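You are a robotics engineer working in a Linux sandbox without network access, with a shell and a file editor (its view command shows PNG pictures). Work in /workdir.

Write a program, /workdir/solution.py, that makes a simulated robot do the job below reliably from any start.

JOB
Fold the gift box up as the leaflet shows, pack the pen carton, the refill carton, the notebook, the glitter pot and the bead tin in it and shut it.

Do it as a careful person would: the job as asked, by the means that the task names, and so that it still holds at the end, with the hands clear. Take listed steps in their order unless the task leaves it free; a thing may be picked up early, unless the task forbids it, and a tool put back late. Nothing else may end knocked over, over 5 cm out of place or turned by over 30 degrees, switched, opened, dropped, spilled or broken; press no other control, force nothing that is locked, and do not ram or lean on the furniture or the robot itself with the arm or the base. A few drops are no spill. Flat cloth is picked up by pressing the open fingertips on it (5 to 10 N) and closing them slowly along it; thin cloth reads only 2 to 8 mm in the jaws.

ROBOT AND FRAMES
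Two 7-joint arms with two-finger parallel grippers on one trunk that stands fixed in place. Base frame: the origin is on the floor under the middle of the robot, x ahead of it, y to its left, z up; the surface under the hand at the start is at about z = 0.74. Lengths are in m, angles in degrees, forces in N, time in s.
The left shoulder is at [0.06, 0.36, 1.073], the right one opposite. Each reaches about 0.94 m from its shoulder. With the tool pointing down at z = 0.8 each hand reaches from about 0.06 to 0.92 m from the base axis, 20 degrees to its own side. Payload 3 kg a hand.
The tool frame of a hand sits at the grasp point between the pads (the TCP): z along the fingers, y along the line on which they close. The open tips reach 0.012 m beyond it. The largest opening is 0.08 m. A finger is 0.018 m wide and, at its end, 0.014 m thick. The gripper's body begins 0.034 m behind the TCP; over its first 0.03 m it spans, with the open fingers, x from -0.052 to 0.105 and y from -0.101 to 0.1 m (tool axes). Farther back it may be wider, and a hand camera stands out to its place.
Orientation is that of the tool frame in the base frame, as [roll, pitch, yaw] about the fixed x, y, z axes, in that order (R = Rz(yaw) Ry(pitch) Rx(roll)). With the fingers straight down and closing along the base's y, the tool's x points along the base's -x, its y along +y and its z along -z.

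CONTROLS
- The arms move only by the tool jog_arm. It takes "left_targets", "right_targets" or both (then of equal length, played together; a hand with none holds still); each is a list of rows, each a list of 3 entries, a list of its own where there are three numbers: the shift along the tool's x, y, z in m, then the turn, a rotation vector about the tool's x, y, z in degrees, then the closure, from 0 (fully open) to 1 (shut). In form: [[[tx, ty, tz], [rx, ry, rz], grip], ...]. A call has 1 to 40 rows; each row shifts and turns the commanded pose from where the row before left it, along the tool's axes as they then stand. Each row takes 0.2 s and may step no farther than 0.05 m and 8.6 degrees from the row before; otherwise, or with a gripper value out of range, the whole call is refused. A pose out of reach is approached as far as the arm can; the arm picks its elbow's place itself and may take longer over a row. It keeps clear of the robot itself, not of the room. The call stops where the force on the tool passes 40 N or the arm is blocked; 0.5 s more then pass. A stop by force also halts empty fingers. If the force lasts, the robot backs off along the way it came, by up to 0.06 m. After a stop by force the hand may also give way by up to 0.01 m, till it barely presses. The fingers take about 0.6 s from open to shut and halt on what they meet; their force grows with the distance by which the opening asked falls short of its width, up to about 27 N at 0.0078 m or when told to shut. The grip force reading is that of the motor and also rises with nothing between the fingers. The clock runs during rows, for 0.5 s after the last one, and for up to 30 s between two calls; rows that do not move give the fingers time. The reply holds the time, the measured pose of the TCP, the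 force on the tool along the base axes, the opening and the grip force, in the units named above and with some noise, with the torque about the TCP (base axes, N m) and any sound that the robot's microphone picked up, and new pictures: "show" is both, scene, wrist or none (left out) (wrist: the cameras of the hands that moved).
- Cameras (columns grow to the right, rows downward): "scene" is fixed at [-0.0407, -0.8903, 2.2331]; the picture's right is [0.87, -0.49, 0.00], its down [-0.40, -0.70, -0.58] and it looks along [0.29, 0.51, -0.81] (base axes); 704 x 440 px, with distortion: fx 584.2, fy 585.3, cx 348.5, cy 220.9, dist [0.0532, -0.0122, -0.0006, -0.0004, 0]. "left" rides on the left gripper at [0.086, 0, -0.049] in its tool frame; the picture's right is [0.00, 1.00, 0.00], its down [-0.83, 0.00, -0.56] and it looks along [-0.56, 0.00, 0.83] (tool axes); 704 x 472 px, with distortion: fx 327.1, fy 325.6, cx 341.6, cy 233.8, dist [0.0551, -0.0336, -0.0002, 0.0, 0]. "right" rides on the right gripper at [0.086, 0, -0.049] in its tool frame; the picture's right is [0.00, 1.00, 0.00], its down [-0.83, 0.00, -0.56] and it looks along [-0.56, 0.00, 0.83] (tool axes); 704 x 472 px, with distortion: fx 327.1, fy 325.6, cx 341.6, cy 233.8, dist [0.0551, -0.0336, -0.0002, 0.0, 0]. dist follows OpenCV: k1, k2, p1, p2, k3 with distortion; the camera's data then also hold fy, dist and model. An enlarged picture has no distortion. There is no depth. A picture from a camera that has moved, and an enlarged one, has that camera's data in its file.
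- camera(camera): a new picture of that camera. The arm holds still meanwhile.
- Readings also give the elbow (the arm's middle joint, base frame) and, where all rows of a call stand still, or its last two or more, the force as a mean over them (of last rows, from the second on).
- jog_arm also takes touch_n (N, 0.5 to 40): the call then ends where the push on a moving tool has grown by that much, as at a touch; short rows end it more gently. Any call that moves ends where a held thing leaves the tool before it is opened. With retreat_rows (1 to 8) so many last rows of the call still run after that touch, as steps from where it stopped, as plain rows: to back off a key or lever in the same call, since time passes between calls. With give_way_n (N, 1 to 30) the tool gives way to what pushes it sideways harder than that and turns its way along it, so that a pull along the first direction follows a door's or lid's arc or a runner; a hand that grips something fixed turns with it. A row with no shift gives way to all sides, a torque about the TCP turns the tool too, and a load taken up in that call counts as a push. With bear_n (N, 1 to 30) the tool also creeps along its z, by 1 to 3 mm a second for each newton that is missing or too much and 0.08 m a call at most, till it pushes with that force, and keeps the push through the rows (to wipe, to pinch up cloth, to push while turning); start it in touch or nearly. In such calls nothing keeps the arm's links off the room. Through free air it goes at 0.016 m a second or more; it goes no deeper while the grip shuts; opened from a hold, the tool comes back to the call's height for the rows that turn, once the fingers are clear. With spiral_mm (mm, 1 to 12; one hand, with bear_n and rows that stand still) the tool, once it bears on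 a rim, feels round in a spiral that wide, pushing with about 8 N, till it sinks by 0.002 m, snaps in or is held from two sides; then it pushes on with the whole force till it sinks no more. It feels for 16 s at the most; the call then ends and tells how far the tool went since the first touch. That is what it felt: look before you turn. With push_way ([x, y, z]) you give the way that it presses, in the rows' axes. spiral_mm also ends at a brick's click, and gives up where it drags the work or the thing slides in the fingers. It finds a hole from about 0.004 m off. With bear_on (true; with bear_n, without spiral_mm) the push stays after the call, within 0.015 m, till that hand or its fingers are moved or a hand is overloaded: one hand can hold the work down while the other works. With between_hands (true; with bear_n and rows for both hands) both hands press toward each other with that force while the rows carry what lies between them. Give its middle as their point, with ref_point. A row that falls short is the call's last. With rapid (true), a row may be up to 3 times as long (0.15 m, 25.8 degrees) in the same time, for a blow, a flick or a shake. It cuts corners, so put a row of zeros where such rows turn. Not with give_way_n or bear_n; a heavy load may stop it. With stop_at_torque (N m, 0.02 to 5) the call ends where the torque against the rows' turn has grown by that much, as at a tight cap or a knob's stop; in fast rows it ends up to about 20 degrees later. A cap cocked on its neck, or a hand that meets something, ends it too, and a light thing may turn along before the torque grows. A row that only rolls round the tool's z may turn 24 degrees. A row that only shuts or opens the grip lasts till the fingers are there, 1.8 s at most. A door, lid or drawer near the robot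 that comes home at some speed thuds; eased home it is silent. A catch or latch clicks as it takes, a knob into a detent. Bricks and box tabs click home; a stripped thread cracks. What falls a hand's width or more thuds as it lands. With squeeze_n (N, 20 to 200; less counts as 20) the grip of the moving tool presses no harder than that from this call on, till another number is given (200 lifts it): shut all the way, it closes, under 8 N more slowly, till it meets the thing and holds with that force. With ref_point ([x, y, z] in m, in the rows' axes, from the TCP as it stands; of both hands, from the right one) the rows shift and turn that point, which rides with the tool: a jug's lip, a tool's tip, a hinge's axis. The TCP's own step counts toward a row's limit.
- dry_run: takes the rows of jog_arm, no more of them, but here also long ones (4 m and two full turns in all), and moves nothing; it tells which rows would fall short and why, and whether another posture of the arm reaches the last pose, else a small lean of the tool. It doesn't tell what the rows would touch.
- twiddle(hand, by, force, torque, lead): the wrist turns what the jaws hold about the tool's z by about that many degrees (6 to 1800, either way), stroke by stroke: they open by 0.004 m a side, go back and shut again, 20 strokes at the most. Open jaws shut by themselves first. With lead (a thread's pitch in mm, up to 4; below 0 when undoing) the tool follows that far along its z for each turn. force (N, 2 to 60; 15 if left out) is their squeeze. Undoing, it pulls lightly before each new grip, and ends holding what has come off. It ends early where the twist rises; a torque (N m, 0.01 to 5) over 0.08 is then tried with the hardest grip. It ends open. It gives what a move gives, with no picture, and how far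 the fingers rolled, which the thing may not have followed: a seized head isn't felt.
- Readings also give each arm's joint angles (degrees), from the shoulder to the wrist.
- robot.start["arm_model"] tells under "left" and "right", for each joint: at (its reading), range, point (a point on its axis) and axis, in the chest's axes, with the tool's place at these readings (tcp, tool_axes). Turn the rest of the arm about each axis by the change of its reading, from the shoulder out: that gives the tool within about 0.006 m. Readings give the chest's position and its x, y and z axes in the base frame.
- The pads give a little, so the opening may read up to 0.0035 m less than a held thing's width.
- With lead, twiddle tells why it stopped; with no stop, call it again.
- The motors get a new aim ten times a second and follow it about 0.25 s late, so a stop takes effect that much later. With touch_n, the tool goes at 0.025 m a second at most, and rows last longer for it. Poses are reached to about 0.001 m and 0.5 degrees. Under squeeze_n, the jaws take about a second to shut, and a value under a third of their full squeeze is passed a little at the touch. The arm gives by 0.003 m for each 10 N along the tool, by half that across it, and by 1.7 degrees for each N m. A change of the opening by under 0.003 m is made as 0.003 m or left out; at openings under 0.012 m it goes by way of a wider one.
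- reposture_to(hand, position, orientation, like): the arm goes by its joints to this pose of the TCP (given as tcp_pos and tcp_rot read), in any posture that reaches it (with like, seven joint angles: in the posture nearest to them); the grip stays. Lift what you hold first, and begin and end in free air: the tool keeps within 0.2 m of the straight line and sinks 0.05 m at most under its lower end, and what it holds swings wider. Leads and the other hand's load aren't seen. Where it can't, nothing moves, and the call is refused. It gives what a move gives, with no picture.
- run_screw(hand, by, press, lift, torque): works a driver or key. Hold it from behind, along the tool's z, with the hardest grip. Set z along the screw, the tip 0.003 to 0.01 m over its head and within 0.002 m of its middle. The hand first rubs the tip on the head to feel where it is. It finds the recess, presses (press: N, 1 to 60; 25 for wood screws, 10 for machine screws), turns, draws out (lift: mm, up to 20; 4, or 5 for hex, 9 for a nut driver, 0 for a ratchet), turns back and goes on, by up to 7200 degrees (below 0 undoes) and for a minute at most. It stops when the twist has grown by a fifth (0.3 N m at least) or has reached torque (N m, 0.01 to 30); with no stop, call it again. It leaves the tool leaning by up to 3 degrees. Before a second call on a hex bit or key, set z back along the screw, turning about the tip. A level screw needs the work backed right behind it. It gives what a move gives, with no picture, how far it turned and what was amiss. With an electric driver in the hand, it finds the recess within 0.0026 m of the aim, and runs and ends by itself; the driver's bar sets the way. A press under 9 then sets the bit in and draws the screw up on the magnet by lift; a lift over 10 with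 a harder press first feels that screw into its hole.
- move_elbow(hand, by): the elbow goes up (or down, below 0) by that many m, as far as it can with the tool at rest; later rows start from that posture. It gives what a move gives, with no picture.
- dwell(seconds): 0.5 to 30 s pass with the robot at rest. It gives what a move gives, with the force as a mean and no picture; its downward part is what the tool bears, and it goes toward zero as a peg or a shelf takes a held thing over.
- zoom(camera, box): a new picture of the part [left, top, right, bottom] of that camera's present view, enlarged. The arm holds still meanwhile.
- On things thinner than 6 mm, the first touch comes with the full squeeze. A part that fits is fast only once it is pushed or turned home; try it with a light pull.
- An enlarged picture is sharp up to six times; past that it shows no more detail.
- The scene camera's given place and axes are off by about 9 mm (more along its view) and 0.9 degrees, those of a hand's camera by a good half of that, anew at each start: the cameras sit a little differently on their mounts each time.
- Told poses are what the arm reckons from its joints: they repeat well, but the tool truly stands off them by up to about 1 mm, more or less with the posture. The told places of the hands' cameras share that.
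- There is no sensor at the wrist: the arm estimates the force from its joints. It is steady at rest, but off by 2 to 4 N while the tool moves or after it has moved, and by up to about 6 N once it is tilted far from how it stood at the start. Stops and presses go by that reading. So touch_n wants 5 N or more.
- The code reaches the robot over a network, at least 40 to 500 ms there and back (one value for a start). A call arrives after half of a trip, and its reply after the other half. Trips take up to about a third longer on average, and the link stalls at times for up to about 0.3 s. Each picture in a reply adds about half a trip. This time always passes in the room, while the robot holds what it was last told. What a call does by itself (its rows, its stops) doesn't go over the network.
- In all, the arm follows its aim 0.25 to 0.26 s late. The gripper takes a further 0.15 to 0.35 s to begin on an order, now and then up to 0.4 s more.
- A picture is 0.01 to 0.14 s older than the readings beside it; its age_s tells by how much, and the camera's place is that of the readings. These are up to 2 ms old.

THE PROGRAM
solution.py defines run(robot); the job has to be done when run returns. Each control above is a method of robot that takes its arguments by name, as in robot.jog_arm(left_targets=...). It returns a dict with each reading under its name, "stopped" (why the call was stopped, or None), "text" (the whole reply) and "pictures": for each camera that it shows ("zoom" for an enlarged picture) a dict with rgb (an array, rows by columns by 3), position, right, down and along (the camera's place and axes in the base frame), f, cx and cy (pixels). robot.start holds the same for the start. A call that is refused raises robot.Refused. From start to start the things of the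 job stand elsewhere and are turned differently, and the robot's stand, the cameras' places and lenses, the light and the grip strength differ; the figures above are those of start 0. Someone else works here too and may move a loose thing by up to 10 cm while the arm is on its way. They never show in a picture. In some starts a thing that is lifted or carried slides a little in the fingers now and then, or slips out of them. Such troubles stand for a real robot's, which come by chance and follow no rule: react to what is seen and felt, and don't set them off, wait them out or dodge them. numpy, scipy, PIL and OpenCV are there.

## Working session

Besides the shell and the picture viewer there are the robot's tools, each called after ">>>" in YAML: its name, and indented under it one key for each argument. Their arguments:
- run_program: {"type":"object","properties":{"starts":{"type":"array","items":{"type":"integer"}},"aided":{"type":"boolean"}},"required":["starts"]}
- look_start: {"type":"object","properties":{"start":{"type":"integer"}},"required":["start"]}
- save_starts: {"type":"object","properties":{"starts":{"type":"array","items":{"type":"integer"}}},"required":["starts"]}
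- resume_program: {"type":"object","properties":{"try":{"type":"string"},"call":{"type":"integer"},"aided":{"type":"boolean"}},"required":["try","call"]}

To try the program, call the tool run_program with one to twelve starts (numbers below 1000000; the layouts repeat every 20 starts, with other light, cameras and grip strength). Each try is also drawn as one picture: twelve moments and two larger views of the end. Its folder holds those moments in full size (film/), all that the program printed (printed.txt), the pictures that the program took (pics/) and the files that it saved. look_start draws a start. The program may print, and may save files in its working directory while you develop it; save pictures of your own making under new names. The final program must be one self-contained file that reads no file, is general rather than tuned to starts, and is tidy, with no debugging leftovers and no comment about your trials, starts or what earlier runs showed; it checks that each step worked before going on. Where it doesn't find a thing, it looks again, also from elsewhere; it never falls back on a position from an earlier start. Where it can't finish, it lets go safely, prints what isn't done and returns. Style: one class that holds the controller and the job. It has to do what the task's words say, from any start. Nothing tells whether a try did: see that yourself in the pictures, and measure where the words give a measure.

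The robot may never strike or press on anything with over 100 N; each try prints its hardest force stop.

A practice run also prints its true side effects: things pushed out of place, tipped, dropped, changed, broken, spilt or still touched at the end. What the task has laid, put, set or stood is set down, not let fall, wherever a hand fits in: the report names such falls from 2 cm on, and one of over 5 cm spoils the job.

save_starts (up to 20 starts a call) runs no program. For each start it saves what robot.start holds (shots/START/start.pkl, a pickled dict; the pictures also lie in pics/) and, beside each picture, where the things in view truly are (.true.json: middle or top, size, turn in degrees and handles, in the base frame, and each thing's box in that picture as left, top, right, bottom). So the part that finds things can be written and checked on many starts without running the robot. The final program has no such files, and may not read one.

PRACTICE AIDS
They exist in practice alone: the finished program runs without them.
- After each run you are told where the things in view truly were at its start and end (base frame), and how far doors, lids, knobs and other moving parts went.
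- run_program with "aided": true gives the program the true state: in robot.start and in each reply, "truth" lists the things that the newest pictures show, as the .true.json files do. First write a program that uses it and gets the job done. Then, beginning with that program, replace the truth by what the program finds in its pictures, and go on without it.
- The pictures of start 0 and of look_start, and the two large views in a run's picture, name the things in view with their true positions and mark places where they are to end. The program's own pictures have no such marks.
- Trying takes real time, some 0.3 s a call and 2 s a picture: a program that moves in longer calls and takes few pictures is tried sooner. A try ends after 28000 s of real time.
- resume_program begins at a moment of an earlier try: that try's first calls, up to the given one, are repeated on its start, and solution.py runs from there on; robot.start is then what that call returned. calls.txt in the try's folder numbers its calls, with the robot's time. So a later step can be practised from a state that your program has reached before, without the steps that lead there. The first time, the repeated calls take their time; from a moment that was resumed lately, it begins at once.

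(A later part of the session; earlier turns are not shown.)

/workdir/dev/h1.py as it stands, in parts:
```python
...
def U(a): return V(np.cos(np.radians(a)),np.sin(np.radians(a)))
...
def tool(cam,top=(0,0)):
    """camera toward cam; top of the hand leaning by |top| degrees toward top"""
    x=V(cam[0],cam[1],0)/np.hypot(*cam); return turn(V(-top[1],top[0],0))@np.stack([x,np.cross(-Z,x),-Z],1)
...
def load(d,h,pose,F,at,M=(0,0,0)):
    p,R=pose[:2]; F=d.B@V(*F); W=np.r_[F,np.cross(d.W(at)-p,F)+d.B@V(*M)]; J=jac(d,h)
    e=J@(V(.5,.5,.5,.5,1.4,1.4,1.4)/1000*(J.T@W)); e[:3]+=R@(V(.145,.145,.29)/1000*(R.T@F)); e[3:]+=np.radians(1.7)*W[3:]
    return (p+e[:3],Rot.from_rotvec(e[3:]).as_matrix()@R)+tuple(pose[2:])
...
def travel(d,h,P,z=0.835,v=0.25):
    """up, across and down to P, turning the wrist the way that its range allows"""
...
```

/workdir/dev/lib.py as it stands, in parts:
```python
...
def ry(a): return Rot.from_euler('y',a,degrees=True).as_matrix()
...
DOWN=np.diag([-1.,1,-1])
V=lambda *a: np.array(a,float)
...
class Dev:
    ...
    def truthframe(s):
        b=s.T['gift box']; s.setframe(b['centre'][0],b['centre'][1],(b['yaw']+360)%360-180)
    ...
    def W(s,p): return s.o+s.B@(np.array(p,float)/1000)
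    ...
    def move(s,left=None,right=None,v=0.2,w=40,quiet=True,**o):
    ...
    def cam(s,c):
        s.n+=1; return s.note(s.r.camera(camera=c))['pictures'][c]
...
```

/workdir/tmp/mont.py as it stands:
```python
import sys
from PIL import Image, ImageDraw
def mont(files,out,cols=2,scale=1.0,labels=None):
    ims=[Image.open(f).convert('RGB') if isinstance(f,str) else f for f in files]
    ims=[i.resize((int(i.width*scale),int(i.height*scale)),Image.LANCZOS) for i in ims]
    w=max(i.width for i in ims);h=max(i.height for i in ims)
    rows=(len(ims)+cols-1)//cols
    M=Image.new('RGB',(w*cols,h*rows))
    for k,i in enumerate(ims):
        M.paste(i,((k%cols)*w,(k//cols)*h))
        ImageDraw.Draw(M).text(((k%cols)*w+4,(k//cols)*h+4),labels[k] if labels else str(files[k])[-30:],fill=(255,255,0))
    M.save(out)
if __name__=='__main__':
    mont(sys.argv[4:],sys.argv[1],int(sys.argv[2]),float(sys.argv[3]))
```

View /workdir/tmp/m.png

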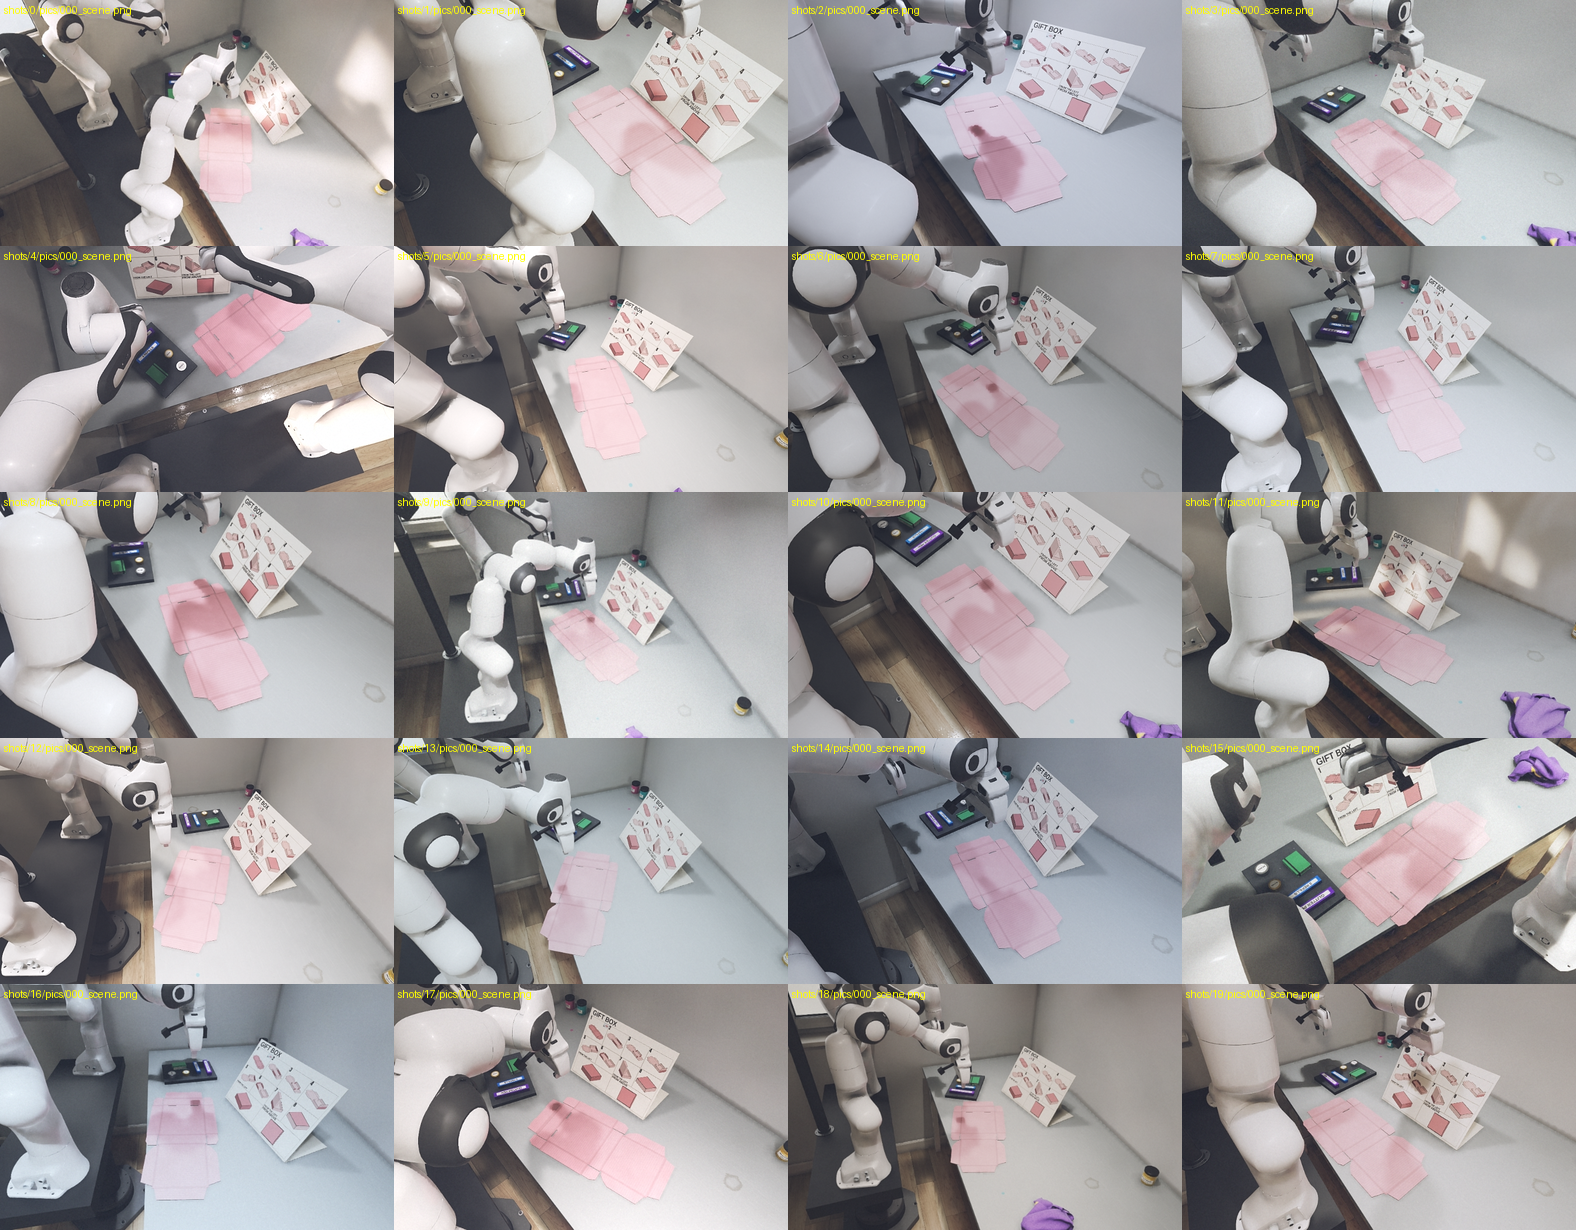

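```bash
cd /workdir; cat dev/vis.py; cat shots/0/pics/000_left.json; python - <<'EOF'
import pickle
st=pickle.load(open('shots/0/start.pkl','rb')); print({k:v for k,v in st['pictures']['left'].items() if k!='rgb'}); print(st['arm_model']['left']['range'],st['arm_model']['right']['range'])
EOF
cat dev/h1.py - <<'EOF' | sh dev/mk.sh
def main(robot):
    d=Dev(robot); T=d.T
    def over(c,tilt=34.2):
        R=DOWN@ry(tilt); return (V(*c)-R@V(.086,0,-.049),R,0.)
    up={h:(V(min(d.cmd[h][0][0],.55),d.cmd[h][0][1],1.12),d.cmd[h][1]) for h in SH}
    d.move(left=[up['left'],over((.47,.25,1.2))],right=[up['right'],over((.47,-.17,1.25))],v=0.25,show='wrist'); d.truthframe()
    park={'left':(V(.4,.36,1.0),DOWN),'right':(V(.42,-.48,1.0),DOWN)}
    travel(d,'left',park['left']+(0.,),z=1.05)
    for h,y in(('right',-120),('left',50)):
        p=d.W((0,y,0)); az=np.degrees(np.arctan2(*(p-SH[h])[1::-1]))
        for q,z in((85,110),(0,200),(-85,110)):
            travel(d,h,(d.W((0,y,z+12)),tool(U(az+180+SG[h]*q)),0.),z=0.86); d.cam(h)
        travel(d,h,park[h]+(0.,),z=0.9)
    b=T['order board']['centre']
    d.move(left=[over((b[0],b[1],1.03))],show='wrist')
    json.dump(T,open('truth.json','w'))
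EOF
```

```text
import json,numpy as np,cv2
from PIL import Image
def load(f):
    k=json.load(open(f.replace('.png','.json'))); k['rgb']=np.array(Image.open(f).convert('RGB')); return k
def proj(k,P):
    d=np.asarray(P,float)-np.array(k['position']); z=d@np.array(k['along'])
    x=d@np.array(k['right'])/z; y=d@np.array(k['down'])/z
    if k.get('dist'):
        k1,k2,p1,p2,k3=k['dist']; r2=x*x+y*y; f=1+k1*r2+k2*r2*r2+k3*r2**3
        x,y=x*f+2*p1*x*y+p2*(r2+2*x*x),y*f+p1*(r2+2*y*y)+2*p2*x*y
    return np.stack([k['cx']+k['f']*x,k['cy']+k.get('fy',k['f'])*y],-1)
def rect(k,o,yaw,X,Y,z,res):
    """image rows: X increasing downward, cols: Y increasing right"""
    a=np.radians(yaw); xs=np.arange(X[0],X[1],res); ys=np.arange(Y[0],Y[1],res)
    xx,yy=np.meshgrid(xs,ys,indexing='ij')
    P=np.stack([o[0]+(np.cos(a)*xx-np.sin(a)*yy)/1000,o[1]+(np.sin(a)*xx+np.cos(a)*yy)/1000,np.full_like(xx,z)],-1)
    uv=proj(k,P).astype(np.float32)
    return cv2.remap(k['rgb'],uv[...,0],uv[...,1],cv2.INTER_CUBIC)
def grid(im,X,Y,res,step=20):
    im=im.copy()
    for x in range(int(X[0]),int(X[1]),step):
        r=int((x-X[0])/res); cv2.putText(im,str(x),(0,r+4),0,0.35,(0,0,255))
        for y in range(int(Y[0]),int(Y[1]),step):
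            c=int((y-Y[0])/res); cv2.circle(im,(c,r),1,(0,0,255),-1)
    for y in range(int(Y[0]),int(Y[1]),step): cv2.putText(im,str(y),(int((y-Y[0])/res)-12,10),0,0.35,(0,0,255))
    return im
{"position": [0.3858, 0.4532, 1.1025], "right": [0.0007, 1.0, -0.0016], "down": [0.8267, 0.0003, 0.5627], "along": [0.5627, -0.0017, -0.8267], "f": 327.1, "cx": 341.6, "cy": 233.8, "fy": 325.6, "dist": [0.0551, -0.0336, -0.0002, 0.0, 0], "model": "radial", "age_s": 0.034}{'position': array([0.3858, 0.4532, 1.1025]), 'right': array([ 7.0e-04,  1.0e+00, -1.6e-03]), 'down': array([8.267e-01, 3.000e-04, 5.627e-01]), 'along': array([ 0.5627, -0.0017, -0.8267]), 'f': 327.1, 'cx': 341.6, 'cy': 233.8, 'fy': 325.6, 'dist': array([ 0.0551, -0.0336, -0.0002,  0.    ,  0.    ]), 'model': 'radial', 'age_s': 0.034}
[[-164.0, 164.0], [-99.0, 99.0], [-164.0, 164.0], [6.0, 174.0], [-164.0, 164.0], [-33.0, 179.0], [-209.0, 119.0]] [[-164.0, 164.0], [-99.0, 99.0], [-164.0, 164.0], [6.0, 174.0], [-164.0, 164.0], [-33.0, 179.0], [-209.0, 119.0]]
```

>>> run_program:
  starts: [20,21,24,29,31,33,34,35,39]
  aided: true

```text
start 20: the program ran to its end; ended at 34 s after 17 calls; force stops 0; side effects: none; picture: runs/085_start20/film.png
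truly, at the start (base frame, m): gift box middle [0.577, -0.106, 0.741], turned 148.0 degrees; pen carton middle [0.563, 0.401, 0.768], turned -28.0 degrees; gift box inside top [0.576, -0.107, 0.743], turned 148.0 degrees; refill carton middle [0.529, 0.354, 0.766], turned -25.0 degrees; notebook middle [0.455, 0.287, 0.766], turned -22.0 degrees; glitter pot middle [0.549, 0.269, 0.767], turned -26.0 degrees; bead tin middle [0.517, 0.201, 0.767], turned -26.0 degrees; gift box right side middle [0.479, -0.044, 0.741], turned to 0.0 degrees (shut 90.0, open 0.0); gift box right back ear middle [0.415, -0.146, 0.741], turned to 0.0 degrees (shut 90.0, open 0.0); order board middle [0.518, 0.306, 0.749], turned -26.0 degrees; gift box right front ear middle [0.544, 0.059, 0.741], turned to -0.0 degrees (shut 90.0, open 0.0); gift box back wall middle [0.512, -0.208, 0.741], turned to -0.0 degrees (shut 90.0, open 0.0); gift box front wall middle [0.641, -0.003, 0.741], turned to -0.0 degrees (shut 90.0, open 0.0); gift box wall top middle [0.655, 0.02, 0.741], turned to -0.0 degrees (shut 90.0, open 0.0); gift box inner wall middle [0.67, 0.043, 0.741], turned to 0.0 degrees (shut 90.0, open 0.0); gift box left side middle [0.674, -0.167, 0.741], turned to 0.0 degrees (shut 90.0, open 0.0)
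truly, at the end (base frame, m): gift box middle [0.577, -0.106, 0.741], turned 148.0 degrees; pen carton middle [0.563, 0.401, 0.768], turned -28.0 degrees; gift box inside top [0.576, -0.107, 0.743], turned 148.0 degrees; refill carton middle [0.529, 0.354, 0.766], turned -25.0 degrees; notebook middle [0.455, 0.287, 0.766], turned -22.0 degrees; glitter pot middle [0.549, 0.269, 0.767], turned -26.0 degrees; bead tin middle [0.517, 0.201, 0.767], turned -26.0 degrees; order board middle [0.518, 0.306, 0.749], turned -26.0 degrees; gift box lid flap middle [0.392, -0.4, 0.741], turned to 0.0 degrees (shut 90.0, open 0.0); gift box left lid wing middle [0.539, -0.365, 0.741], turned to 0.0 degrees (shut 90.0, open 0.0); gift box lid middle [0.451, -0.306, 0.741], turned to 0.0 degrees (shut 90.0, open 0.0); gift box right front ear middle [0.544, 0.059, 0.741], turned to -0.0 degrees (shut 90.0, open 0.0); gift box inner wall middle [0.67, 0.043, 0.741], turned to 0.0 degrees (shut 90.0, open 0.0); gift box right lid wing middle [0.36, -0.252, 0.741], turned to 0.0 degrees (shut 90.0, open 0.0); gift box wall top middle [0.655, 0.02, 0.741], turned to -0.0 degrees (shut 90.0, open 0.0); gift box front wall middle [0.641, -0.003, 0.741], turned to -0.0 degrees (shut 90.0, open 0.0)
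truly, parts that move: gift box right side turns from 90 (shut) to 0 (open) degrees: 0 at the start, 0 to 0 on the way, 0 at the end; gift box right back ear turns from 90 (shut) to 0 (open) degrees: 0 at the start, 0 to 0 on the way, 0 at the end; gift box right front ear turns from 90 (shut) to 0 (open) degrees: -0 at the start, -0 to -0 on the way, -0 at the end; gift box back wall turns from 90 (shut) to 0 (open) degrees: -0 at the start, -0 to -0 on the way, -0 at the end; gift box front wall turns from 90 (shut) to 0 (open) degrees: -0 at the start, -0 to -0 on the way, -0 at the end; gift box wall top turns from 90 (shut) to 0 (open) degrees: -0 at the start, -0 to -0 on the way, -0 at the end; gift box inner wall turns from 90 (shut) to 0 (open) degrees: 0 at the start, 0 to 0 on the way, 0 at the end; gift box left side turns from 90 (shut) to 0 (open) degrees: 0 at the start, 0 to 0 on the way, 0 at the end

start 21: the program ran to its end; ended at 36 s after 17 calls; force stops 0; side effects: none; picture: runs/085_start21/film.png
truly, at the start (base frame, m): gift box middle [0.478, -0.153, 0.741], turned 180.0 degrees; pen carton middle [0.537, 0.231, 0.768], turned -85.0 degrees; gift box inside top [0.478, -0.154, 0.743], turned 180.0 degrees; refill carton middle [0.479, 0.234, 0.766], turned -82.0 degrees; notebook middle [0.382, 0.261, 0.766], turned -79.0 degrees; glitter pot middle [0.418, 0.172, 0.767], turned -83.0 degrees; bead tin middle [0.343, 0.163, 0.767], turned -83.0 degrees; gift box leaflet middle [0.713, -0.212, 0.873], turned -93.0 degrees; gift box left side middle [0.594, -0.154, 0.741], turned to 0.0 degrees (shut 90.0, open 0.0); order board middle [0.432, 0.219, 0.749], turned -83.0 degrees; gift box left front ear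 middle [0.595, -0.031, 0.741], turned to -0.0 degrees (shut 90.0, open 0.0); gift box left back ear middle [0.593, -0.274, 0.741], turned to 0.0 degrees (shut 90.0, open 0.0); gift box front wall middle [0.479, -0.032, 0.741], turned to -0.0 degrees (shut 90.0, open 0.0); gift box back wall middle [0.477, -0.273, 0.741], turned to -0.0 degrees (shut 90.0, open 0.0); gift box wall top middle [0.479, -0.004, 0.741], turned to -0.0 degrees (shut 90.0, open 0.0); gift box inner wall middle [0.48, 0.022, 0.741], turned to 0.0 degrees (shut 90.0, open 0.0)
truly, at the end (base frame, m): gift box middle [0.478, -0.153, 0.741], turned 180.0 degrees; pen carton middle [0.537, 0.231, 0.768], turned -85.0 degrees; gift box inside top [0.478, -0.154, 0.743], turned 180.0 degrees; refill carton middle [0.479, 0.234, 0.766], turned -82.0 degrees; notebook middle [0.382, 0.261, 0.766], turned -79.0 degrees; glitter pot middle [0.418, 0.172, 0.767], turned -83.0 degrees; bead tin middle [0.343, 0.163, 0.767], turned -83.0 degrees; order board middle [0.432, 0.219, 0.749], turned -83.0 degrees; gift box lid flap middle [0.475, -0.5, 0.741], turned to 0.0 degrees (shut 90.0, open 0.0); gift box right lid wing middle [0.371, -0.391, 0.741], turned to 0.0 degrees (shut 90.0, open 0.0); gift box lid middle [0.476, -0.389, 0.741], turned to 0.0 degrees (shut 90.0, open 0.0); gift box inner wall middle [0.48, 0.022, 0.741], turned to 0.0 degrees (shut 90.0, open 0.0); gift box wall top middle [0.479, -0.004, 0.741], turned to -0.0 degrees (shut 90.0, open 0.0); gift box left lid wing middle [0.582, -0.393, 0.741], turned to 0.0 degrees (shut 90.0, open 0.0); gift box front wall middle [0.479, -0.032, 0.741], turned to -0.0 degrees (shut 90.0, open 0.0); gift box back wall middle [0.477, -0.273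, 0.741], turned to -0.0 degrees (shut 90.0, open 0.0)
truly, parts that move: gift box left side turns from 90 (shut) to 0 (open) degrees: 0 at the start, 0 to 0 on the way, 0 at the end; gift box left front ear turns from 90 (shut) to 0 (open) degrees: -0 at the start, -0 to -0 on the way, -0 at the end; gift box left back ear turns from 90 (shut) to 0 (open) degrees: 0 at the start, 0 to 0 on the way, 0 at the end; gift box front wall turns from 90 (shut) to 0 (open) degrees: -0 at the start, -0 to -0 on the way, -0 at the end; gift box back wall turns from 90 (shut) to 0 (open) degrees: -0 at the start, -0 to -0 on the way, -0 at the end; gift box wall top turns from 90 (shut) to 0 (open) degrees: -0 at the start, -0 to -0 on the way, -0 at the end; gift box inner wall turns from 90 (shut) to 0 (open) degrees: 0 at the start, 0 to 0 on the way, 0 at the end; gift box right side turns from 90 (shut) to 0 (open) degrees: 0 at the start, 0 to 0 on the way, 0 at the end

start 24: the program ran to its end; ended at 37 s after 17 calls; force stops 0; side effects: none; picture: runs/085_start24/film.png
truly, at the start (base frame, m): gift box middle [0.477, -0.219, 0.741], turned -160.0 degrees; pen carton middle [0.563, 0.202, 0.768], turned -63.0 degrees; gift box inside top [0.477, -0.22, 0.743], turned -160.0 degrees; refill carton middle [0.509, 0.184, 0.766], turned -61.0 degrees; notebook middle [0.409, 0.172, 0.766], turned -57.0 degrees; glitter pot middle [0.476, 0.103, 0.767], turned -61.0 degrees; bead tin middle [0.41, 0.066, 0.767], turned -61.0 degrees; order board middle [0.471, 0.152, 0.749], turned -61.0 degrees; gift box left back ear middle [0.627, -0.291, 0.741], turned to 0.0 degrees (shut 90.0, open 0.0); gift box left side middle [0.585,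 -0.179, 0.741], turned to 0.0 degrees (shut 90.0, open 0.0); gift box leaflet middle [0.813, -0.054, 0.873], turned -103.0 degrees; gift box back wall middle [0.519, -0.332, 0.741], turned to -0.0 degrees (shut 90.0, open 0.0); gift box left lid wing middle [0.659, -0.407, 0.741], turned to 0.0 degrees (shut 90.0, open 0.0); gift box left front ear middle [0.543, -0.064, 0.741], turned to -0.0 degrees (shut 90.0, open 0.0); gift box lid middle [0.559, -0.44, 0.741], turned to 0.0 degrees (shut 90.0, open 0.0); gift box front wall middle [0.435, -0.105, 0.741], turned to -0.0 degrees (shut 90.0, open 0.0)
truly, at the end (base frame, m): gift box middle [0.477, -0.219, 0.741], turned -160.0 degrees; pen carton middle [0.563, 0.202, 0.768], turned -63.0 degrees; gift box inside top [0.477, -0.22, 0.743], turned -160.0 degrees; refill carton middle [0.509, 0.184, 0.766], turned -61.0 degrees; notebook middle [0.409, 0.172, 0.766], turned -57.0 degrees; glitter pot middle [0.476, 0.103, 0.767], turned -61.0 degrees; bead tin middle [0.41, 0.066, 0.767], turned -61.0 degrees; order board middle [0.471, 0.152, 0.749], turned -61.0 degrees; gift box right lid wing middle [0.461, -0.48, 0.741], turned to 0.0 degrees (shut 90.0, open 0.0); gift box right back ear middle [0.41, -0.371, 0.741], turned to 0.0 degrees (shut 90.0, open 0.0); gift box left front ear middle [0.543, -0.064, 0.741], turned to -0.0 degrees (shut 90.0, open 0.0); gift box lid middle [0.559, -0.44, 0.741], turned to 0.0 degrees (shut 90.0, open 0.0); gift box inner wall middle [0.416, -0.054, 0.741], turned to 0.0 degrees (shut 90.0, open 0.0); gift box back wall middle [0.519, -0.332, 0.741], turned to -0.0 degrees (shut 90.0, open 0.0); gift box wall top middle [0.425, -0.08, 0.741], turned to -0.0 degrees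 (shut 90.0, open 0.0); gift box lid flap middle [0.597, -0.544, 0.741], turned to 0.0 degrees (shut 90.0, open 0.0)
truly, parts that move: gift box left back ear turns from 90 (shut) to 0 (open) degrees: 0 at the start, 0 to 0 on the way, 0 at the end; gift box left side turns from 90 (shut) to 0 (open) degrees: 0 at the start, 0 to 0 on the way, 0 at the end; gift box back wall turns from 90 (shut) to 0 (open) degrees: -0 at the start, -0 to -0 on the way, -0 at the end; gift box left lid wing turns from 90 (shut) to 0 (open) degrees: 0 at the start, 0 to 0 on the way, 0 at the end; gift box left front ear turns from 90 (shut) to 0 (open) degrees: -0 at the start, -0 to -0 on the way, -0 at the end; gift box lid turns from 90 (shut) to 0 (open) degrees: 0 at the start, 0 to 0 on the way, 0 at the end; gift box front wall turns from 90 (shut) to 0 (open) degrees: -0 at the start, -0 to -0 on the way, -0 at the end; gift box wall top turns from 90 (shut) to 0 (open) degrees: -0 at the start, -0 to -0 on the way, -0 at the end

start 29: the program ran to its end; ended at 39 s after 17 calls; force stops 0; side effects: none; picture: runs/085_start29/film.png
truly, at the start (base frame, m): gift box middle [0.523, -0.038, 0.741], turned -159.0 degrees; pen carton middle [0.573, 0.33, 0.768], turned -94.0 degrees; gift box inside top [0.524, -0.039, 0.743], turned -159.0 degrees; refill carton middle [0.517, 0.342, 0.766], turned -91.0 degrees; notebook middle [0.425, 0.383, 0.766], turned -88.0 degrees; glitter pot middle [0.447, 0.29, 0.767], turned -92.0 degrees; bead tin middle [0.372, 0.292, 0.767], turned -92.0 degrees; gift box leaflet middle [0.832, 0.019, 0.873], turned -73.0 degrees; gift box left side middle [0.631, 0.004, 0.741], turned to 0.0 degrees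 (shut 90.0, open 0.0); gift box left back ear middle [0.675, -0.108, 0.741], turned to 0.0 degrees (shut 90.0, open 0.0); gift box left front ear middle [0.586, 0.118, 0.741], turned to -0.0 degrees (shut 90.0, open 0.0); gift box back wall middle [0.567, -0.15, 0.741], turned to -0.0 degrees (shut 90.0, open 0.0); order board middle [0.468, 0.334, 0.749], turned -92.0 degrees; gift box front wall middle [0.479, 0.075, 0.741], turned to -0.0 degrees (shut 90.0, open 0.0); gift box wall top middle [0.469, 0.1, 0.741], turned to -0.0 degrees (shut 90.0, open 0.0); gift box left lid wing middle [0.709, -0.222, 0.741], turned to 0.0 degrees (shut 90.0, open 0.0)
truly, at the end (base frame, m): gift box middle [0.523, -0.038, 0.741], turned -159.0 degrees; pen carton middle [0.573, 0.33, 0.768], turned -94.0 degrees; refill carton middle [0.517, 0.342, 0.766], turned -91.0 degrees; notebook middle [0.425, 0.383, 0.766], turned -88.0 degrees; glitter pot middle [0.447, 0.29, 0.767], turned -92.0 degrees; bead tin middle [0.372, 0.292, 0.767], turned -92.0 degrees; order board middle [0.468, 0.334, 0.749], turned -92.0 degrees; gift box inner wall middle [0.46, 0.125, 0.741], turned to 0.0 degrees (shut 90.0, open 0.0); gift box left front ear middle [0.586, 0.118, 0.741], turned to -0.0 degrees (shut 90.0, open 0.0); gift box wall top middle [0.469, 0.1, 0.741], turned to -0.0 degrees (shut 90.0, open 0.0); gift box right lid wing middle [0.512, -0.299, 0.741], turned to 0.0 degrees (shut 90.0, open 0.0); gift box front wall middle [0.479, 0.075, 0.741], turned to -0.0 degrees (shut 90.0, open 0.0); gift box lid flap middle [0.65, -0.361, 0.741], turned to 0.0 degrees (shut 90.0, open 0.0); gift box right front ear middle [0.371, 0.034, 0.741], turned to -0.0 degrees (shut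 90.0, open 0.0); gift box right back ear middle [0.459, -0.192, 0.741], turned to 0.0 degrees (shut 90.0, open 0.0); gift box lid middle [0.609, -0.258, 0.741], turned to 0.0 degrees (shut 90.0, open 0.0)
truly, parts that move: gift box left side turns from 90 (shut) to 0 (open) degrees: 0 at the start, 0 to 0 on the way, 0 at the end; gift box left back ear turns from 90 (shut) to 0 (open) degrees: 0 at the start, 0 to 0 on the way, 0 at the end; gift box left front ear turns from 90 (shut) to 0 (open) degrees: -0 at the start, -0 to -0 on the way, -0 at the end; gift box back wall turns from 90 (shut) to 0 (open) degrees: -0 at the start, -0 to -0 on the way, -0 at the end; gift box front wall turns from 90 (shut) to 0 (open) degrees: -0 at the start, -0 to -0 on the way, -0 at the end; gift box wall top turns from 90 (shut) to 0 (open) degrees: -0 at the start, -0 to -0 on the way, -0 at the end; gift box left lid wing turns from 90 (shut) to 0 (open) degrees: 0 at the start, 0 to 0 on the way, 0 at the end; gift box inner wall turns from 90 (shut) to 0 (open) degrees: 0 at the start, 0 to 0 on the way, 0 at the end

start 31: the program ran to its end; ended at 40 s after 17 calls; force stops 0; side effects: none; picture: runs/085_start31/film.png
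truly, at the start (base frame, m): gift box middle [0.559, -0.073, 0.741], turned -169.0 degrees; pen carton middle [0.821, 0.299, 0.768], turned -127.0 degrees; gift box inside top [0.559, -0.075, 0.743], turned -169.0 degrees; refill carton middle [0.78, 0.339, 0.766], turned -124.0 degrees; notebook middle [0.726, 0.423, 0.766], turned -121.0 degrees; glitter pot middle [0.693, 0.333, 0.767], turned -125.0 degrees; bead tin middle [0.632, 0.376, 0.767], turned -125.0 degrees; gift box front wall middle [0.536, 0.045, 0.741], turned to -0.0 degrees (shut 90.0, open 0.0); gift box left side middle [0.673, -0.052, 0.741], turned to 0.0 degrees (shut 90.0, open 0.0); gift box wall top middle [0.531, 0.072, 0.741], turned to -0.0 degrees (shut 90.0, open 0.0); gift box left front ear middle [0.65, 0.068, 0.741], turned to -0.0 degrees (shut 90.0, open 0.0); gift box inner wall middle [0.526, 0.099, 0.741], turned to 0.0 degrees (shut 90.0, open 0.0); gift box right side middle [0.445, -0.095, 0.741], turned to 0.0 degrees (shut 90.0, open 0.0); gift box back wall middle [0.581, -0.192, 0.741], turned to -0.0 degrees (shut 90.0, open 0.0); gift box right front ear middle [0.423, 0.025, 0.741], turned to -0.0 degrees (shut 90.0, open 0.0); gift box left back ear middle [0.695, -0.17, 0.741], turned to 0.0 degrees (shut 90.0, open 0.0)
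truly, at the end (base frame, m): gift box middle [0.559, -0.073, 0.741], turned -169.0 degrees; pen carton middle [0.821, 0.299, 0.768], turned -127.0 degrees; gift box inside top [0.559, -0.075, 0.743], turned -169.0 degrees; refill carton middle [0.78, 0.339, 0.766], turned -124.0 degrees; notebook middle [0.726, 0.423, 0.766], turned -121.0 degrees; glitter pot middle [0.693, 0.333, 0.767], turned -125.0 degrees; bead tin middle [0.632, 0.376, 0.767], turned -125.0 degrees; order board middle [0.735, 0.358, 0.749], turned -125.0 degrees; gift box right lid wing middle [0.5, -0.329, 0.741], turned to 0.0 degrees (shut 90.0, open 0.0); gift box lid flap middle [0.624, -0.415, 0.741], turned to 0.0 degrees (shut 90.0, open 0.0); gift box lid middle [0.603, -0.306, 0.741], turned to 0.0 degrees (shut 90.0, open 0.0); gift box left front ear middle [0.65, 0.068, 0.741], turned to -0.0 degrees (shut 90.0, open 0.0); gift box right back ear middle [0.468, -0.213, 0.741], turned to 0.0 degrees (shut 90.0, open 0.0); gift box inner wall middle [0.526, 0.099, 0.741], turned to 0.0 degrees (shut 90.0, open 0.0); gift box wall top middle [0.531, 0.072, 0.741], turned to -0.0 degrees (shut 90.0, open 0.0); gift box back wall middle [0.581, -0.192, 0.741], turned to -0.0 degrees (shut 90.0, open 0.0)
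truly, parts that move: gift box front wall turns from 90 (shut) to 0 (open) degrees: -0 at the start, -0 to -0 on the way, -0 at the end; gift box left side turns from 90 (shut) to 0 (open) degrees: 0 at the start, 0 to 0 on the way, 0 at the end; gift box wall top turns from 90 (shut) to 0 (open) degrees: -0 at the start, -0 to -0 on the way, -0 at the end; gift box left front ear turns from 90 (shut) to 0 (open) degrees: -0 at the start, -0 to -0 on the way, -0 at the end; gift box inner wall turns from 90 (shut) to 0 (open) degrees: 0 at the start, 0 to 0 on the way, 0 at the end; gift box right side turns from 90 (shut) to 0 (open) degrees: 0 at the start, 0 to 0 on the way, 0 at the end; gift box back wall turns from 90 (shut) to 0 (open) degrees: -0 at the start, -0 to -0 on the way, -0 at the end; gift box right front ear turns from 90 (shut) to 0 (open) degrees: -0 at the start, -0 to -0 on the way, -0 at the end
  ! 17 left hand : row 10 (row 10: the arm is stretched; short by 0.037 m and 3.0 degrees)

start 33: the program ran to its end; ended at 36 s after 17 calls; force stops 0; side effects: none; picture: runs/085_start33/film.png
truly, at the start (base frame, m): gift box middle [0.584, -0.045, 0.741], turned 148.0 degrees; pen carton middle [0.555, 0.315, 0.768], turned 116.0 degrees; gift box inside top [0.583, -0.047, 0.743], turned 148.0 degrees; refill carton middle [0.61, 0.333, 0.766], turned 119.0 degrees; notebook middle [0.71, 0.343, 0.766], turned 122.0 degrees; glitter pot middle [0.644, 0.413, 0.767], turned 118.0 degrees; bead tin middle [0.71, 0.449, 0.767], turned 118.0 degrees; order board middle [0.648, 0.364, 0.749], turned 118.0 degrees; gift box front wall middle [0.647, 0.058, 0.741], turned to -0.0 degrees (shut 90.0, open 0.0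); gift box right side middle [0.485, 0.015, 0.741], turned to 0.0 degrees (shut 90.0, open 0.0); gift box wall top middle [0.661, 0.081, 0.741], turned to -0.0 degrees (shut 90.0, open 0.0); gift box left side middle [0.682, -0.106, 0.741], turned to -0.0 degrees (shut 90.0, open 0.0); gift box right front ear middle [0.549, 0.12, 0.741], turned to -0.0 degrees (shut 90.0, open 0.0); gift box inner wall middle [0.675, 0.104, 0.741], turned to 0.0 degrees (shut 90.0, open 0.0); gift box back wall middle [0.52, -0.148, 0.741], turned to -0.0 degrees (shut 90.0, open 0.0); gift box left front ear middle [0.746, -0.001, 0.741], turned to -0.0 degrees (shut 90.0, open 0.0)
truly, at the end (base frame, m): gift box middle [0.584, -0.045, 0.741], turned 148.0 degrees; pen carton middle [0.555, 0.315, 0.768], turned 116.0 degrees; gift box inside top [0.583, -0.047, 0.743], turned 148.0 degrees; refill carton middle [0.61, 0.333, 0.766], turned 119.0 degrees; notebook middle [0.71, 0.343, 0.766], turned 122.0 degrees; glitter pot middle [0.644, 0.413, 0.767], turned 118.0 degrees; bead tin middle [0.71, 0.449, 0.767], turned 118.0 degrees; order board middle [0.648, 0.364, 0.749], turned 118.0 degrees; gift box lid flap middle [0.402, -0.341, 0.741], turned to 0.0 degrees (shut 90.0, open 0.0); gift box inner wall middle [0.675, 0.104, 0.741], turned to 0.0 degrees (shut 90.0, open 0.0); gift box left lid wing middle [0.548, -0.305, 0.741], turned to 0.0 degrees (shut 90.0, open 0.0); gift box right front ear middle [0.549, 0.12, 0.741], turned to -0.0 degrees (shut 90.0, open 0.0); gift box wall top middle [0.661, 0.081, 0.741], turned to -0.0 degrees (shut 90.0, open 0.0); gift box lid middle [0.46, -0.246, 0.741], turned to -0.0 degrees (shut 90.0, open 0.0); gift box front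 wall middle [0.647, 0.058, 0.741], turned to -0.0 degrees (shut 90.0, open 0.0); gift box right lid wing middle [0.368, -0.194, 0.741], turned to 0.0 degrees (shut 90.0, open 0.0)
truly, parts that move: gift box front wall turns from 90 (shut) to 0 (open) degrees: -0 at the start, -0 to -0 on the way, -0 at the end; gift box right side turns from 90 (shut) to 0 (open) degrees: 0 at the start, 0 to 0 on the way, 0 at the end; gift box wall top turns from 90 (shut) to 0 (open) degrees: -0 at the start, -0 to -0 on the way, -0 at the end; gift box left side turns from 90 (shut) to 0 (open) degrees: -0 at the start, -0 to -0 on the way, -0 at the end; gift box right front ear turns from 90 (shut) to 0 (open) degrees: -0 at the start, -0 to -0 on the way, -0 at the end; gift box inner wall turns from 90 (shut) to 0 (open) degrees: 0 at the start, 0 to 0 on the way, 0 at the end; gift box back wall turns from 90 (shut) to 0 (open) degrees: -0 at the start, -0 to -0 on the way, -0 at the end; gift box left front ear turns from 90 (shut) to 0 (open) degrees: -0 at the start, -0 to -0 on the way, -0 at the end

start 34: the program ran to its end; ended at 43 s after 17 calls; force stops 0; side effects: none; picture: runs/085_start34/film.png
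truly, at the start (base frame, m): gift box middle [0.666, -0.146, 0.741], turned 171.0 degrees; pen carton middle [0.605, 0.249, 0.768], turned 88.0 degrees; gift box inside top [0.666, -0.147, 0.743], turned 171.0 degrees; refill carton middle [0.662, 0.239, 0.766], turned 91.0 degrees; notebook middle [0.755, 0.201, 0.766], turned 94.0 degrees; glitter pot middle [0.73, 0.294, 0.767], turned 90.0 degrees; bead tin middle [0.805, 0.295, 0.767], turned 90.0 degrees; order board middle [0.71, 0.249, 0.749], turned 90.0 degrees; gift box right side middle [0.552, -0.127, 0.741], turned to 0.0 degrees (shut 90.0, open 0.0); gift box front wall middle [0.686, -0.027, 0.741], turned to -0.0 degrees (shut 90.0, open 0.0); gift box right front ear middle [0.572, -0.006, 0.741], turned to -0.0 degrees (shut 90.0, open 0.0); gift box wall top middle [0.69, 0.0, 0.741], turned to -0.0 degrees (shut 90.0, open 0.0); gift box inner wall middle [0.695, 0.027, 0.741], turned to 0.0 degrees (shut 90.0, open 0.0); gift box back wall middle [0.647, -0.265, 0.741], turned to -0.0 degrees (shut 90.0, open 0.0); gift box right back ear middle [0.533, -0.246, 0.741], turned to 0.0 degrees (shut 90.0, open 0.0); gift box left side middle [0.78, -0.165, 0.741], turned to 0.0 degrees (shut 90.0, open 0.0)
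truly, at the end (base frame, m): gift box middle [0.666, -0.146, 0.741], turned 171.0 degrees; pen carton middle [0.605, 0.249, 0.768], turned 88.0 degrees; gift box inside top [0.666, -0.147, 0.743], turned 171.0 degrees; refill carton middle [0.662, 0.239, 0.766], turned 91.0 degrees; notebook middle [0.755, 0.201, 0.766], turned 94.0 degrees; glitter pot middle [0.73, 0.294, 0.767], turned 90.0 degrees; bead tin middle [0.805, 0.295, 0.767], turned 90.0 degrees; order board middle [0.71, 0.249, 0.749], turned 90.0 degrees; gift box right lid wing middle [0.523, -0.365, 0.741], turned to 0.0 degrees (shut 90.0, open 0.0); gift box inner wall middle [0.695, 0.027, 0.741], turned to 0.0 degrees (shut 90.0, open 0.0); gift box lid flap middle [0.61, -0.488, 0.741], turned to 0.0 degrees (shut 90.0, open 0.0); gift box wall top middle [0.69, 0.0, 0.741], turned to -0.0 degrees (shut 90.0, open 0.0); gift box lid middle [0.628, -0.379, 0.741], turned to 0.0 degrees (shut 90.0, open 0.0); gift box front wall middle [0.686, -0.027, 0.741], turned to -0.0 degrees (shut 90.0, open 0.0); gift box right back ear middle [0.533, -0.246, 0.741], turned to 0.0 degrees (shut 90.0, open 0.0); gift box right front ear middle [0.572, -0.006, 0.741], turned to -0.0 degrees (shut 90.0, open 0.0)
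truly, parts that move: gift box right side turns from 90 (shut) to 0 (open) degrees: 0 at the start, 0 to 0 on the way, 0 at the end; gift box front wall turns from 90 (shut) to 0 (open) degrees: -0 at the start, -0 to -0 on the way, -0 at the end; gift box right front ear turns from 90 (shut) to 0 (open) degrees: -0 at the start, -0 to -0 on the way, -0 at the end; gift box wall top turns from 90 (shut) to 0 (open) degrees: -0 at the start, -0 to -0 on the way, -0 at the end; gift box inner wall turns from 90 (shut) to 0 (open) degrees: 0 at the start, 0 to 0 on the way, 0 at the end; gift box back wall turns from 90 (shut) to 0 (open) degrees: -0 at the start, -0 to -0 on the way, -0 at the end; gift box right back ear turns from 90 (shut) to 0 (open) degrees: 0 at the start, 0 to 0 on the way, 0 at the end; gift box left side turns from 90 (shut) to 0 (open) degrees: 0 at the start, 0 to 0 on the way, 0 at the end
  ! 17 left hand : row 10 (row 10: the arm is stretched; short by 0.024 m and 2.0 degrees)

start 35: the program ran to its end; ended at 37 s after 17 calls; force stops 0; side effects: none; picture: runs/085_start35/film.png
truly, at the start (base frame, m): gift box middle [0.41, -0.128, 0.741], turned -168.0 degrees; pen carton middle [0.436, 0.179, 0.768], turned 97.0 degrees; gift box inside top [0.41, -0.13, 0.743], turned -168.0 degrees; refill carton middle [0.494, 0.178, 0.766], turned 99.0 degrees; notebook middle [0.591, 0.154, 0.766], turned 103.0 degrees; glitter pot middle [0.552, 0.243, 0.767], turned 99.0 degrees; bead tin middle [0.627, 0.254, 0.767], turned 99.0 degrees; gift box leaflet middle [0.697, -0.218, 0.873], turned -85.0 degrees; gift box left back ear middle [0.548, -0.222, 0.741], turned to 0.0 degrees (shut 90.0, open 0.0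); gift box left side middle [0.523, -0.104, 0.741], turned to 0.0 degrees (shut 90.0, open 0.0); gift box back wall middle [0.435, -0.246, 0.741], turned to -0.0 degrees (shut 90.0, open 0.0); order board middle [0.54, 0.195, 0.749], turned 99.0 degrees; gift box left lid wing middle [0.562, -0.341, 0.741], turned to 0.0 degrees (shut 90.0, open 0.0); gift box lid middle [0.458, -0.359, 0.741], turned to 0.0 degrees (shut 90.0, open 0.0); gift box left front ear middle [0.498, 0.016, 0.741], turned to -0.0 degrees (shut 90.0, open 0.0); gift box right back ear middle [0.321, -0.269, 0.741], turned to 0.0 degrees (shut 90.0, open 0.0)
truly, at the end (base frame, m): gift box middle [0.41, -0.128, 0.741], turned -168.0 degrees; pen carton middle [0.436, 0.179, 0.768], turned 97.0 degrees; gift box inside top [0.41, -0.13, 0.743], turned -168.0 degrees; refill carton middle [0.494, 0.178, 0.766], turned 99.0 degrees; notebook middle [0.591, 0.154, 0.766], turned 103.0 degrees; glitter pot middle [0.552, 0.243, 0.767], turned 99.0 degrees; bead tin middle [0.627, 0.254, 0.767], turned 99.0 degrees; order board middle [0.54, 0.195, 0.749], turned 99.0 degrees; gift box lid flap middle [0.481, -0.468, 0.741], turned to 0.0 degrees (shut 90.0, open 0.0); gift box left front ear middle [0.498, 0.016, 0.741], turned to -0.0 degrees (shut 90.0, open 0.0); gift box right lid wing middle [0.355, -0.384, 0.741], turned to 0.0 degrees (shut 90.0, open 0.0); gift box lid middle [0.458, -0.359, 0.741], turned to 0.0 degrees (shut 90.0, open 0.0); gift box left lid wing middle [0.562, -0.341, 0.741], turned to 0.0 degrees (shut 90.0, open 0.0); gift box inner wall middle [0.375, 0.044, 0.741], turned to 0.0 degrees (shut 90.0, open 0.0); gift box wall top middle [0.38, 0.017, 0.741],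 turned to -0.0 degrees (shut 90.0, open 0.0); gift box right back ear middle [0.321, -0.269, 0.741], turned to 0.0 degrees (shut 90.0, open 0.0)
truly, parts that move: gift box left back ear turns from 90 (shut) to 0 (open) degrees: 0 at the start, 0 to 0 on the way, 0 at the end; gift box left side turns from 90 (shut) to 0 (open) degrees: 0 at the start, 0 to 0 on the way, 0 at the end; gift box back wall turns from 90 (shut) to 0 (open) degrees: -0 at the start, -0 to -0 on the way, -0 at the end; gift box left lid wing turns from 90 (shut) to 0 (open) degrees: 0 at the start, 0 to 0 on the way, 0 at the end; gift box lid turns from 90 (shut) to 0 (open) degrees: 0 at the start, 0 to 0 on the way, 0 at the end; gift box left front ear turns from 90 (shut) to 0 (open) degrees: -0 at the start, -0 to -0 on the way, -0 at the end; gift box right back ear turns from 90 (shut) to 0 (open) degrees: 0 at the start, 0 to 0 on the way, 0 at the end; gift box inner wall turns from 90 (shut) to 0 (open) degrees: 0 at the start, 0 to 0 on the way, 0 at the end

start 39: the program ran to its end; ended at 36 s after 17 calls; force stops 0; side effects: none; picture: runs/085_start39/film.png
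truly, at the start (base frame, m): gift box middle [0.36, -0.163, 0.741], turned -174.0 degrees; pen carton middle [0.435, 0.169, 0.768], turned 96.0 degrees; gift box inside top [0.36, -0.165, 0.743], turned -174.0 degrees; refill carton middle [0.493, 0.167, 0.766], turned 99.0 degrees; notebook middle [0.591, 0.142, 0.766], turned 102.0 degrees; glitter pot middle [0.553, 0.231, 0.767], turned 98.0 degrees; bead tin middle [0.627, 0.242, 0.767], turned 98.0 degrees; gift box leaflet middle [0.701, -0.287, 0.873], turned -84.0 degrees; order board middle [0.539, 0.184, 0.749], turned 98.0 degrees; gift box left side middle [0.475, -0.151, 0.741], turned to 0.0 degrees (shut 90.0, open 0.0); gift box left back ear middle [0.487, -0.271, 0.741], turned to 0.0 degrees (shut 90.0, open 0.0); gift box left front ear middle [0.462, -0.029, 0.741], turned to -0.0 degrees (shut 90.0, open 0.0); gift box left lid wing middle [0.489, -0.39, 0.741], turned to 0.0 degrees (shut 90.0, open 0.0); gift box back wall middle [0.372, -0.283, 0.741], turned to -0.0 degrees (shut 90.0, open 0.0); gift box front wall middle [0.347, -0.043, 0.741], turned to -0.0 degrees (shut 90.0, open 0.0); gift box wall top middle [0.344, -0.016, 0.741], turned to -0.0 degrees (shut 90.0, open 0.0)
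truly, at the end (base frame, m): gift box middle [0.36, -0.163, 0.741], turned -174.0 degrees; pen carton middle [0.435, 0.169, 0.768], turned 96.0 degrees; refill carton middle [0.493, 0.167, 0.766], turned 99.0 degrees; notebook middle [0.591, 0.142, 0.766], turned 102.0 degrees; glitter pot middle [0.553, 0.231, 0.767], turned 98.0 degrees; bead tin middle [0.627, 0.242, 0.767], turned 98.0 degrees; order board middle [0.539, 0.184, 0.749], turned 98.0 degrees; gift box lid flap middle [0.395, -0.508, 0.741], turned to 0.0 degrees (shut 90.0, open 0.0); gift box lid middle [0.384, -0.398, 0.741], turned to 0.0 degrees (shut 90.0, open 0.0); gift box left lid wing middle [0.489, -0.39, 0.741], turned to 0.0 degrees (shut 90.0, open 0.0); gift box right lid wing middle [0.279, -0.412, 0.741], turned to 0.0 degrees (shut 90.0, open 0.0); gift box back wall middle [0.372, -0.283, 0.741], turned to -0.0 degrees (shut 90.0, open 0.0); gift box left back ear middle [0.487, -0.271, 0.741], turned to 0.0 degrees (shut 90.0, open 0.0); gift box left front ear middle [0.462, -0.029, 0.741], turned to -0.0 degrees (shut 90.0, open 0.0); gift box right back ear middle [0.257, -0.294, 0.741], turned to 0.0 degrees (shut 90.0, open 0.0); gift box inner wall middle [0.342, 0.011, 0.741], turned to 0.0 degrees (shut 90.0, open 0.0)
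truly, parts that move: gift box left side turns from 90 (shut) to 0 (open) degrees: 0 at the start, 0 to 0 on the way, 0 at the end; gift box left back ear turns from 90 (shut) to 0 (open) degrees: 0 at the start, 0 to 0 on the way, 0 at the end; gift box left front ear turns from 90 (shut) to 0 (open) degrees: -0 at the start, -0 to -0 on the way, -0 at the end; gift box left lid wing turns from 90 (shut) to 0 (open) degrees: 0 at the start, 0 to 0 on the way, 0 at the end; gift box back wall turns from 90 (shut) to 0 (open) degrees: -0 at the start, -0 to -0 on the way, -0 at the end; gift box front wall turns from 90 (shut) to 0 (open) degrees: -0 at the start, -0 to -0 on the way, -0 at the end; gift box wall top turns from 90 (shut) to 0 (open) degrees: -0 at the start, -0 to -0 on the way, -0 at the end; gift box inner wall turns from 90 (shut) to 0 (open) degrees: 0 at the start, 0 to 0 on the way, 0 at the end
  call 17 stopped in row 7 (left hand): the arm was blocked; the commanded pose
```

```bash
cd /workdir; ls runs/085_start20/pics | tr '\n' ' '; python tmp/mont.py tmp/m.png 3 0.75 $(for s in 20 21 24 29 31 33 34 35 39; do ls runs/085_start$s/pics/001_right.png; done)
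```

```text
000_left.json 000_left.png 000_right.json 000_right.png 000_scene.json 000_scene.png 001_left.json 001_left.png 001_right.json 001_right.png 005_right.json 005_right.png 007_right.json 007_right.png 010_right.json 010_right.png 014_left.json 014_left.png 016_left.json 016_left.png 019_left.json 019_left.png 021_left.json 021_left.png 
```

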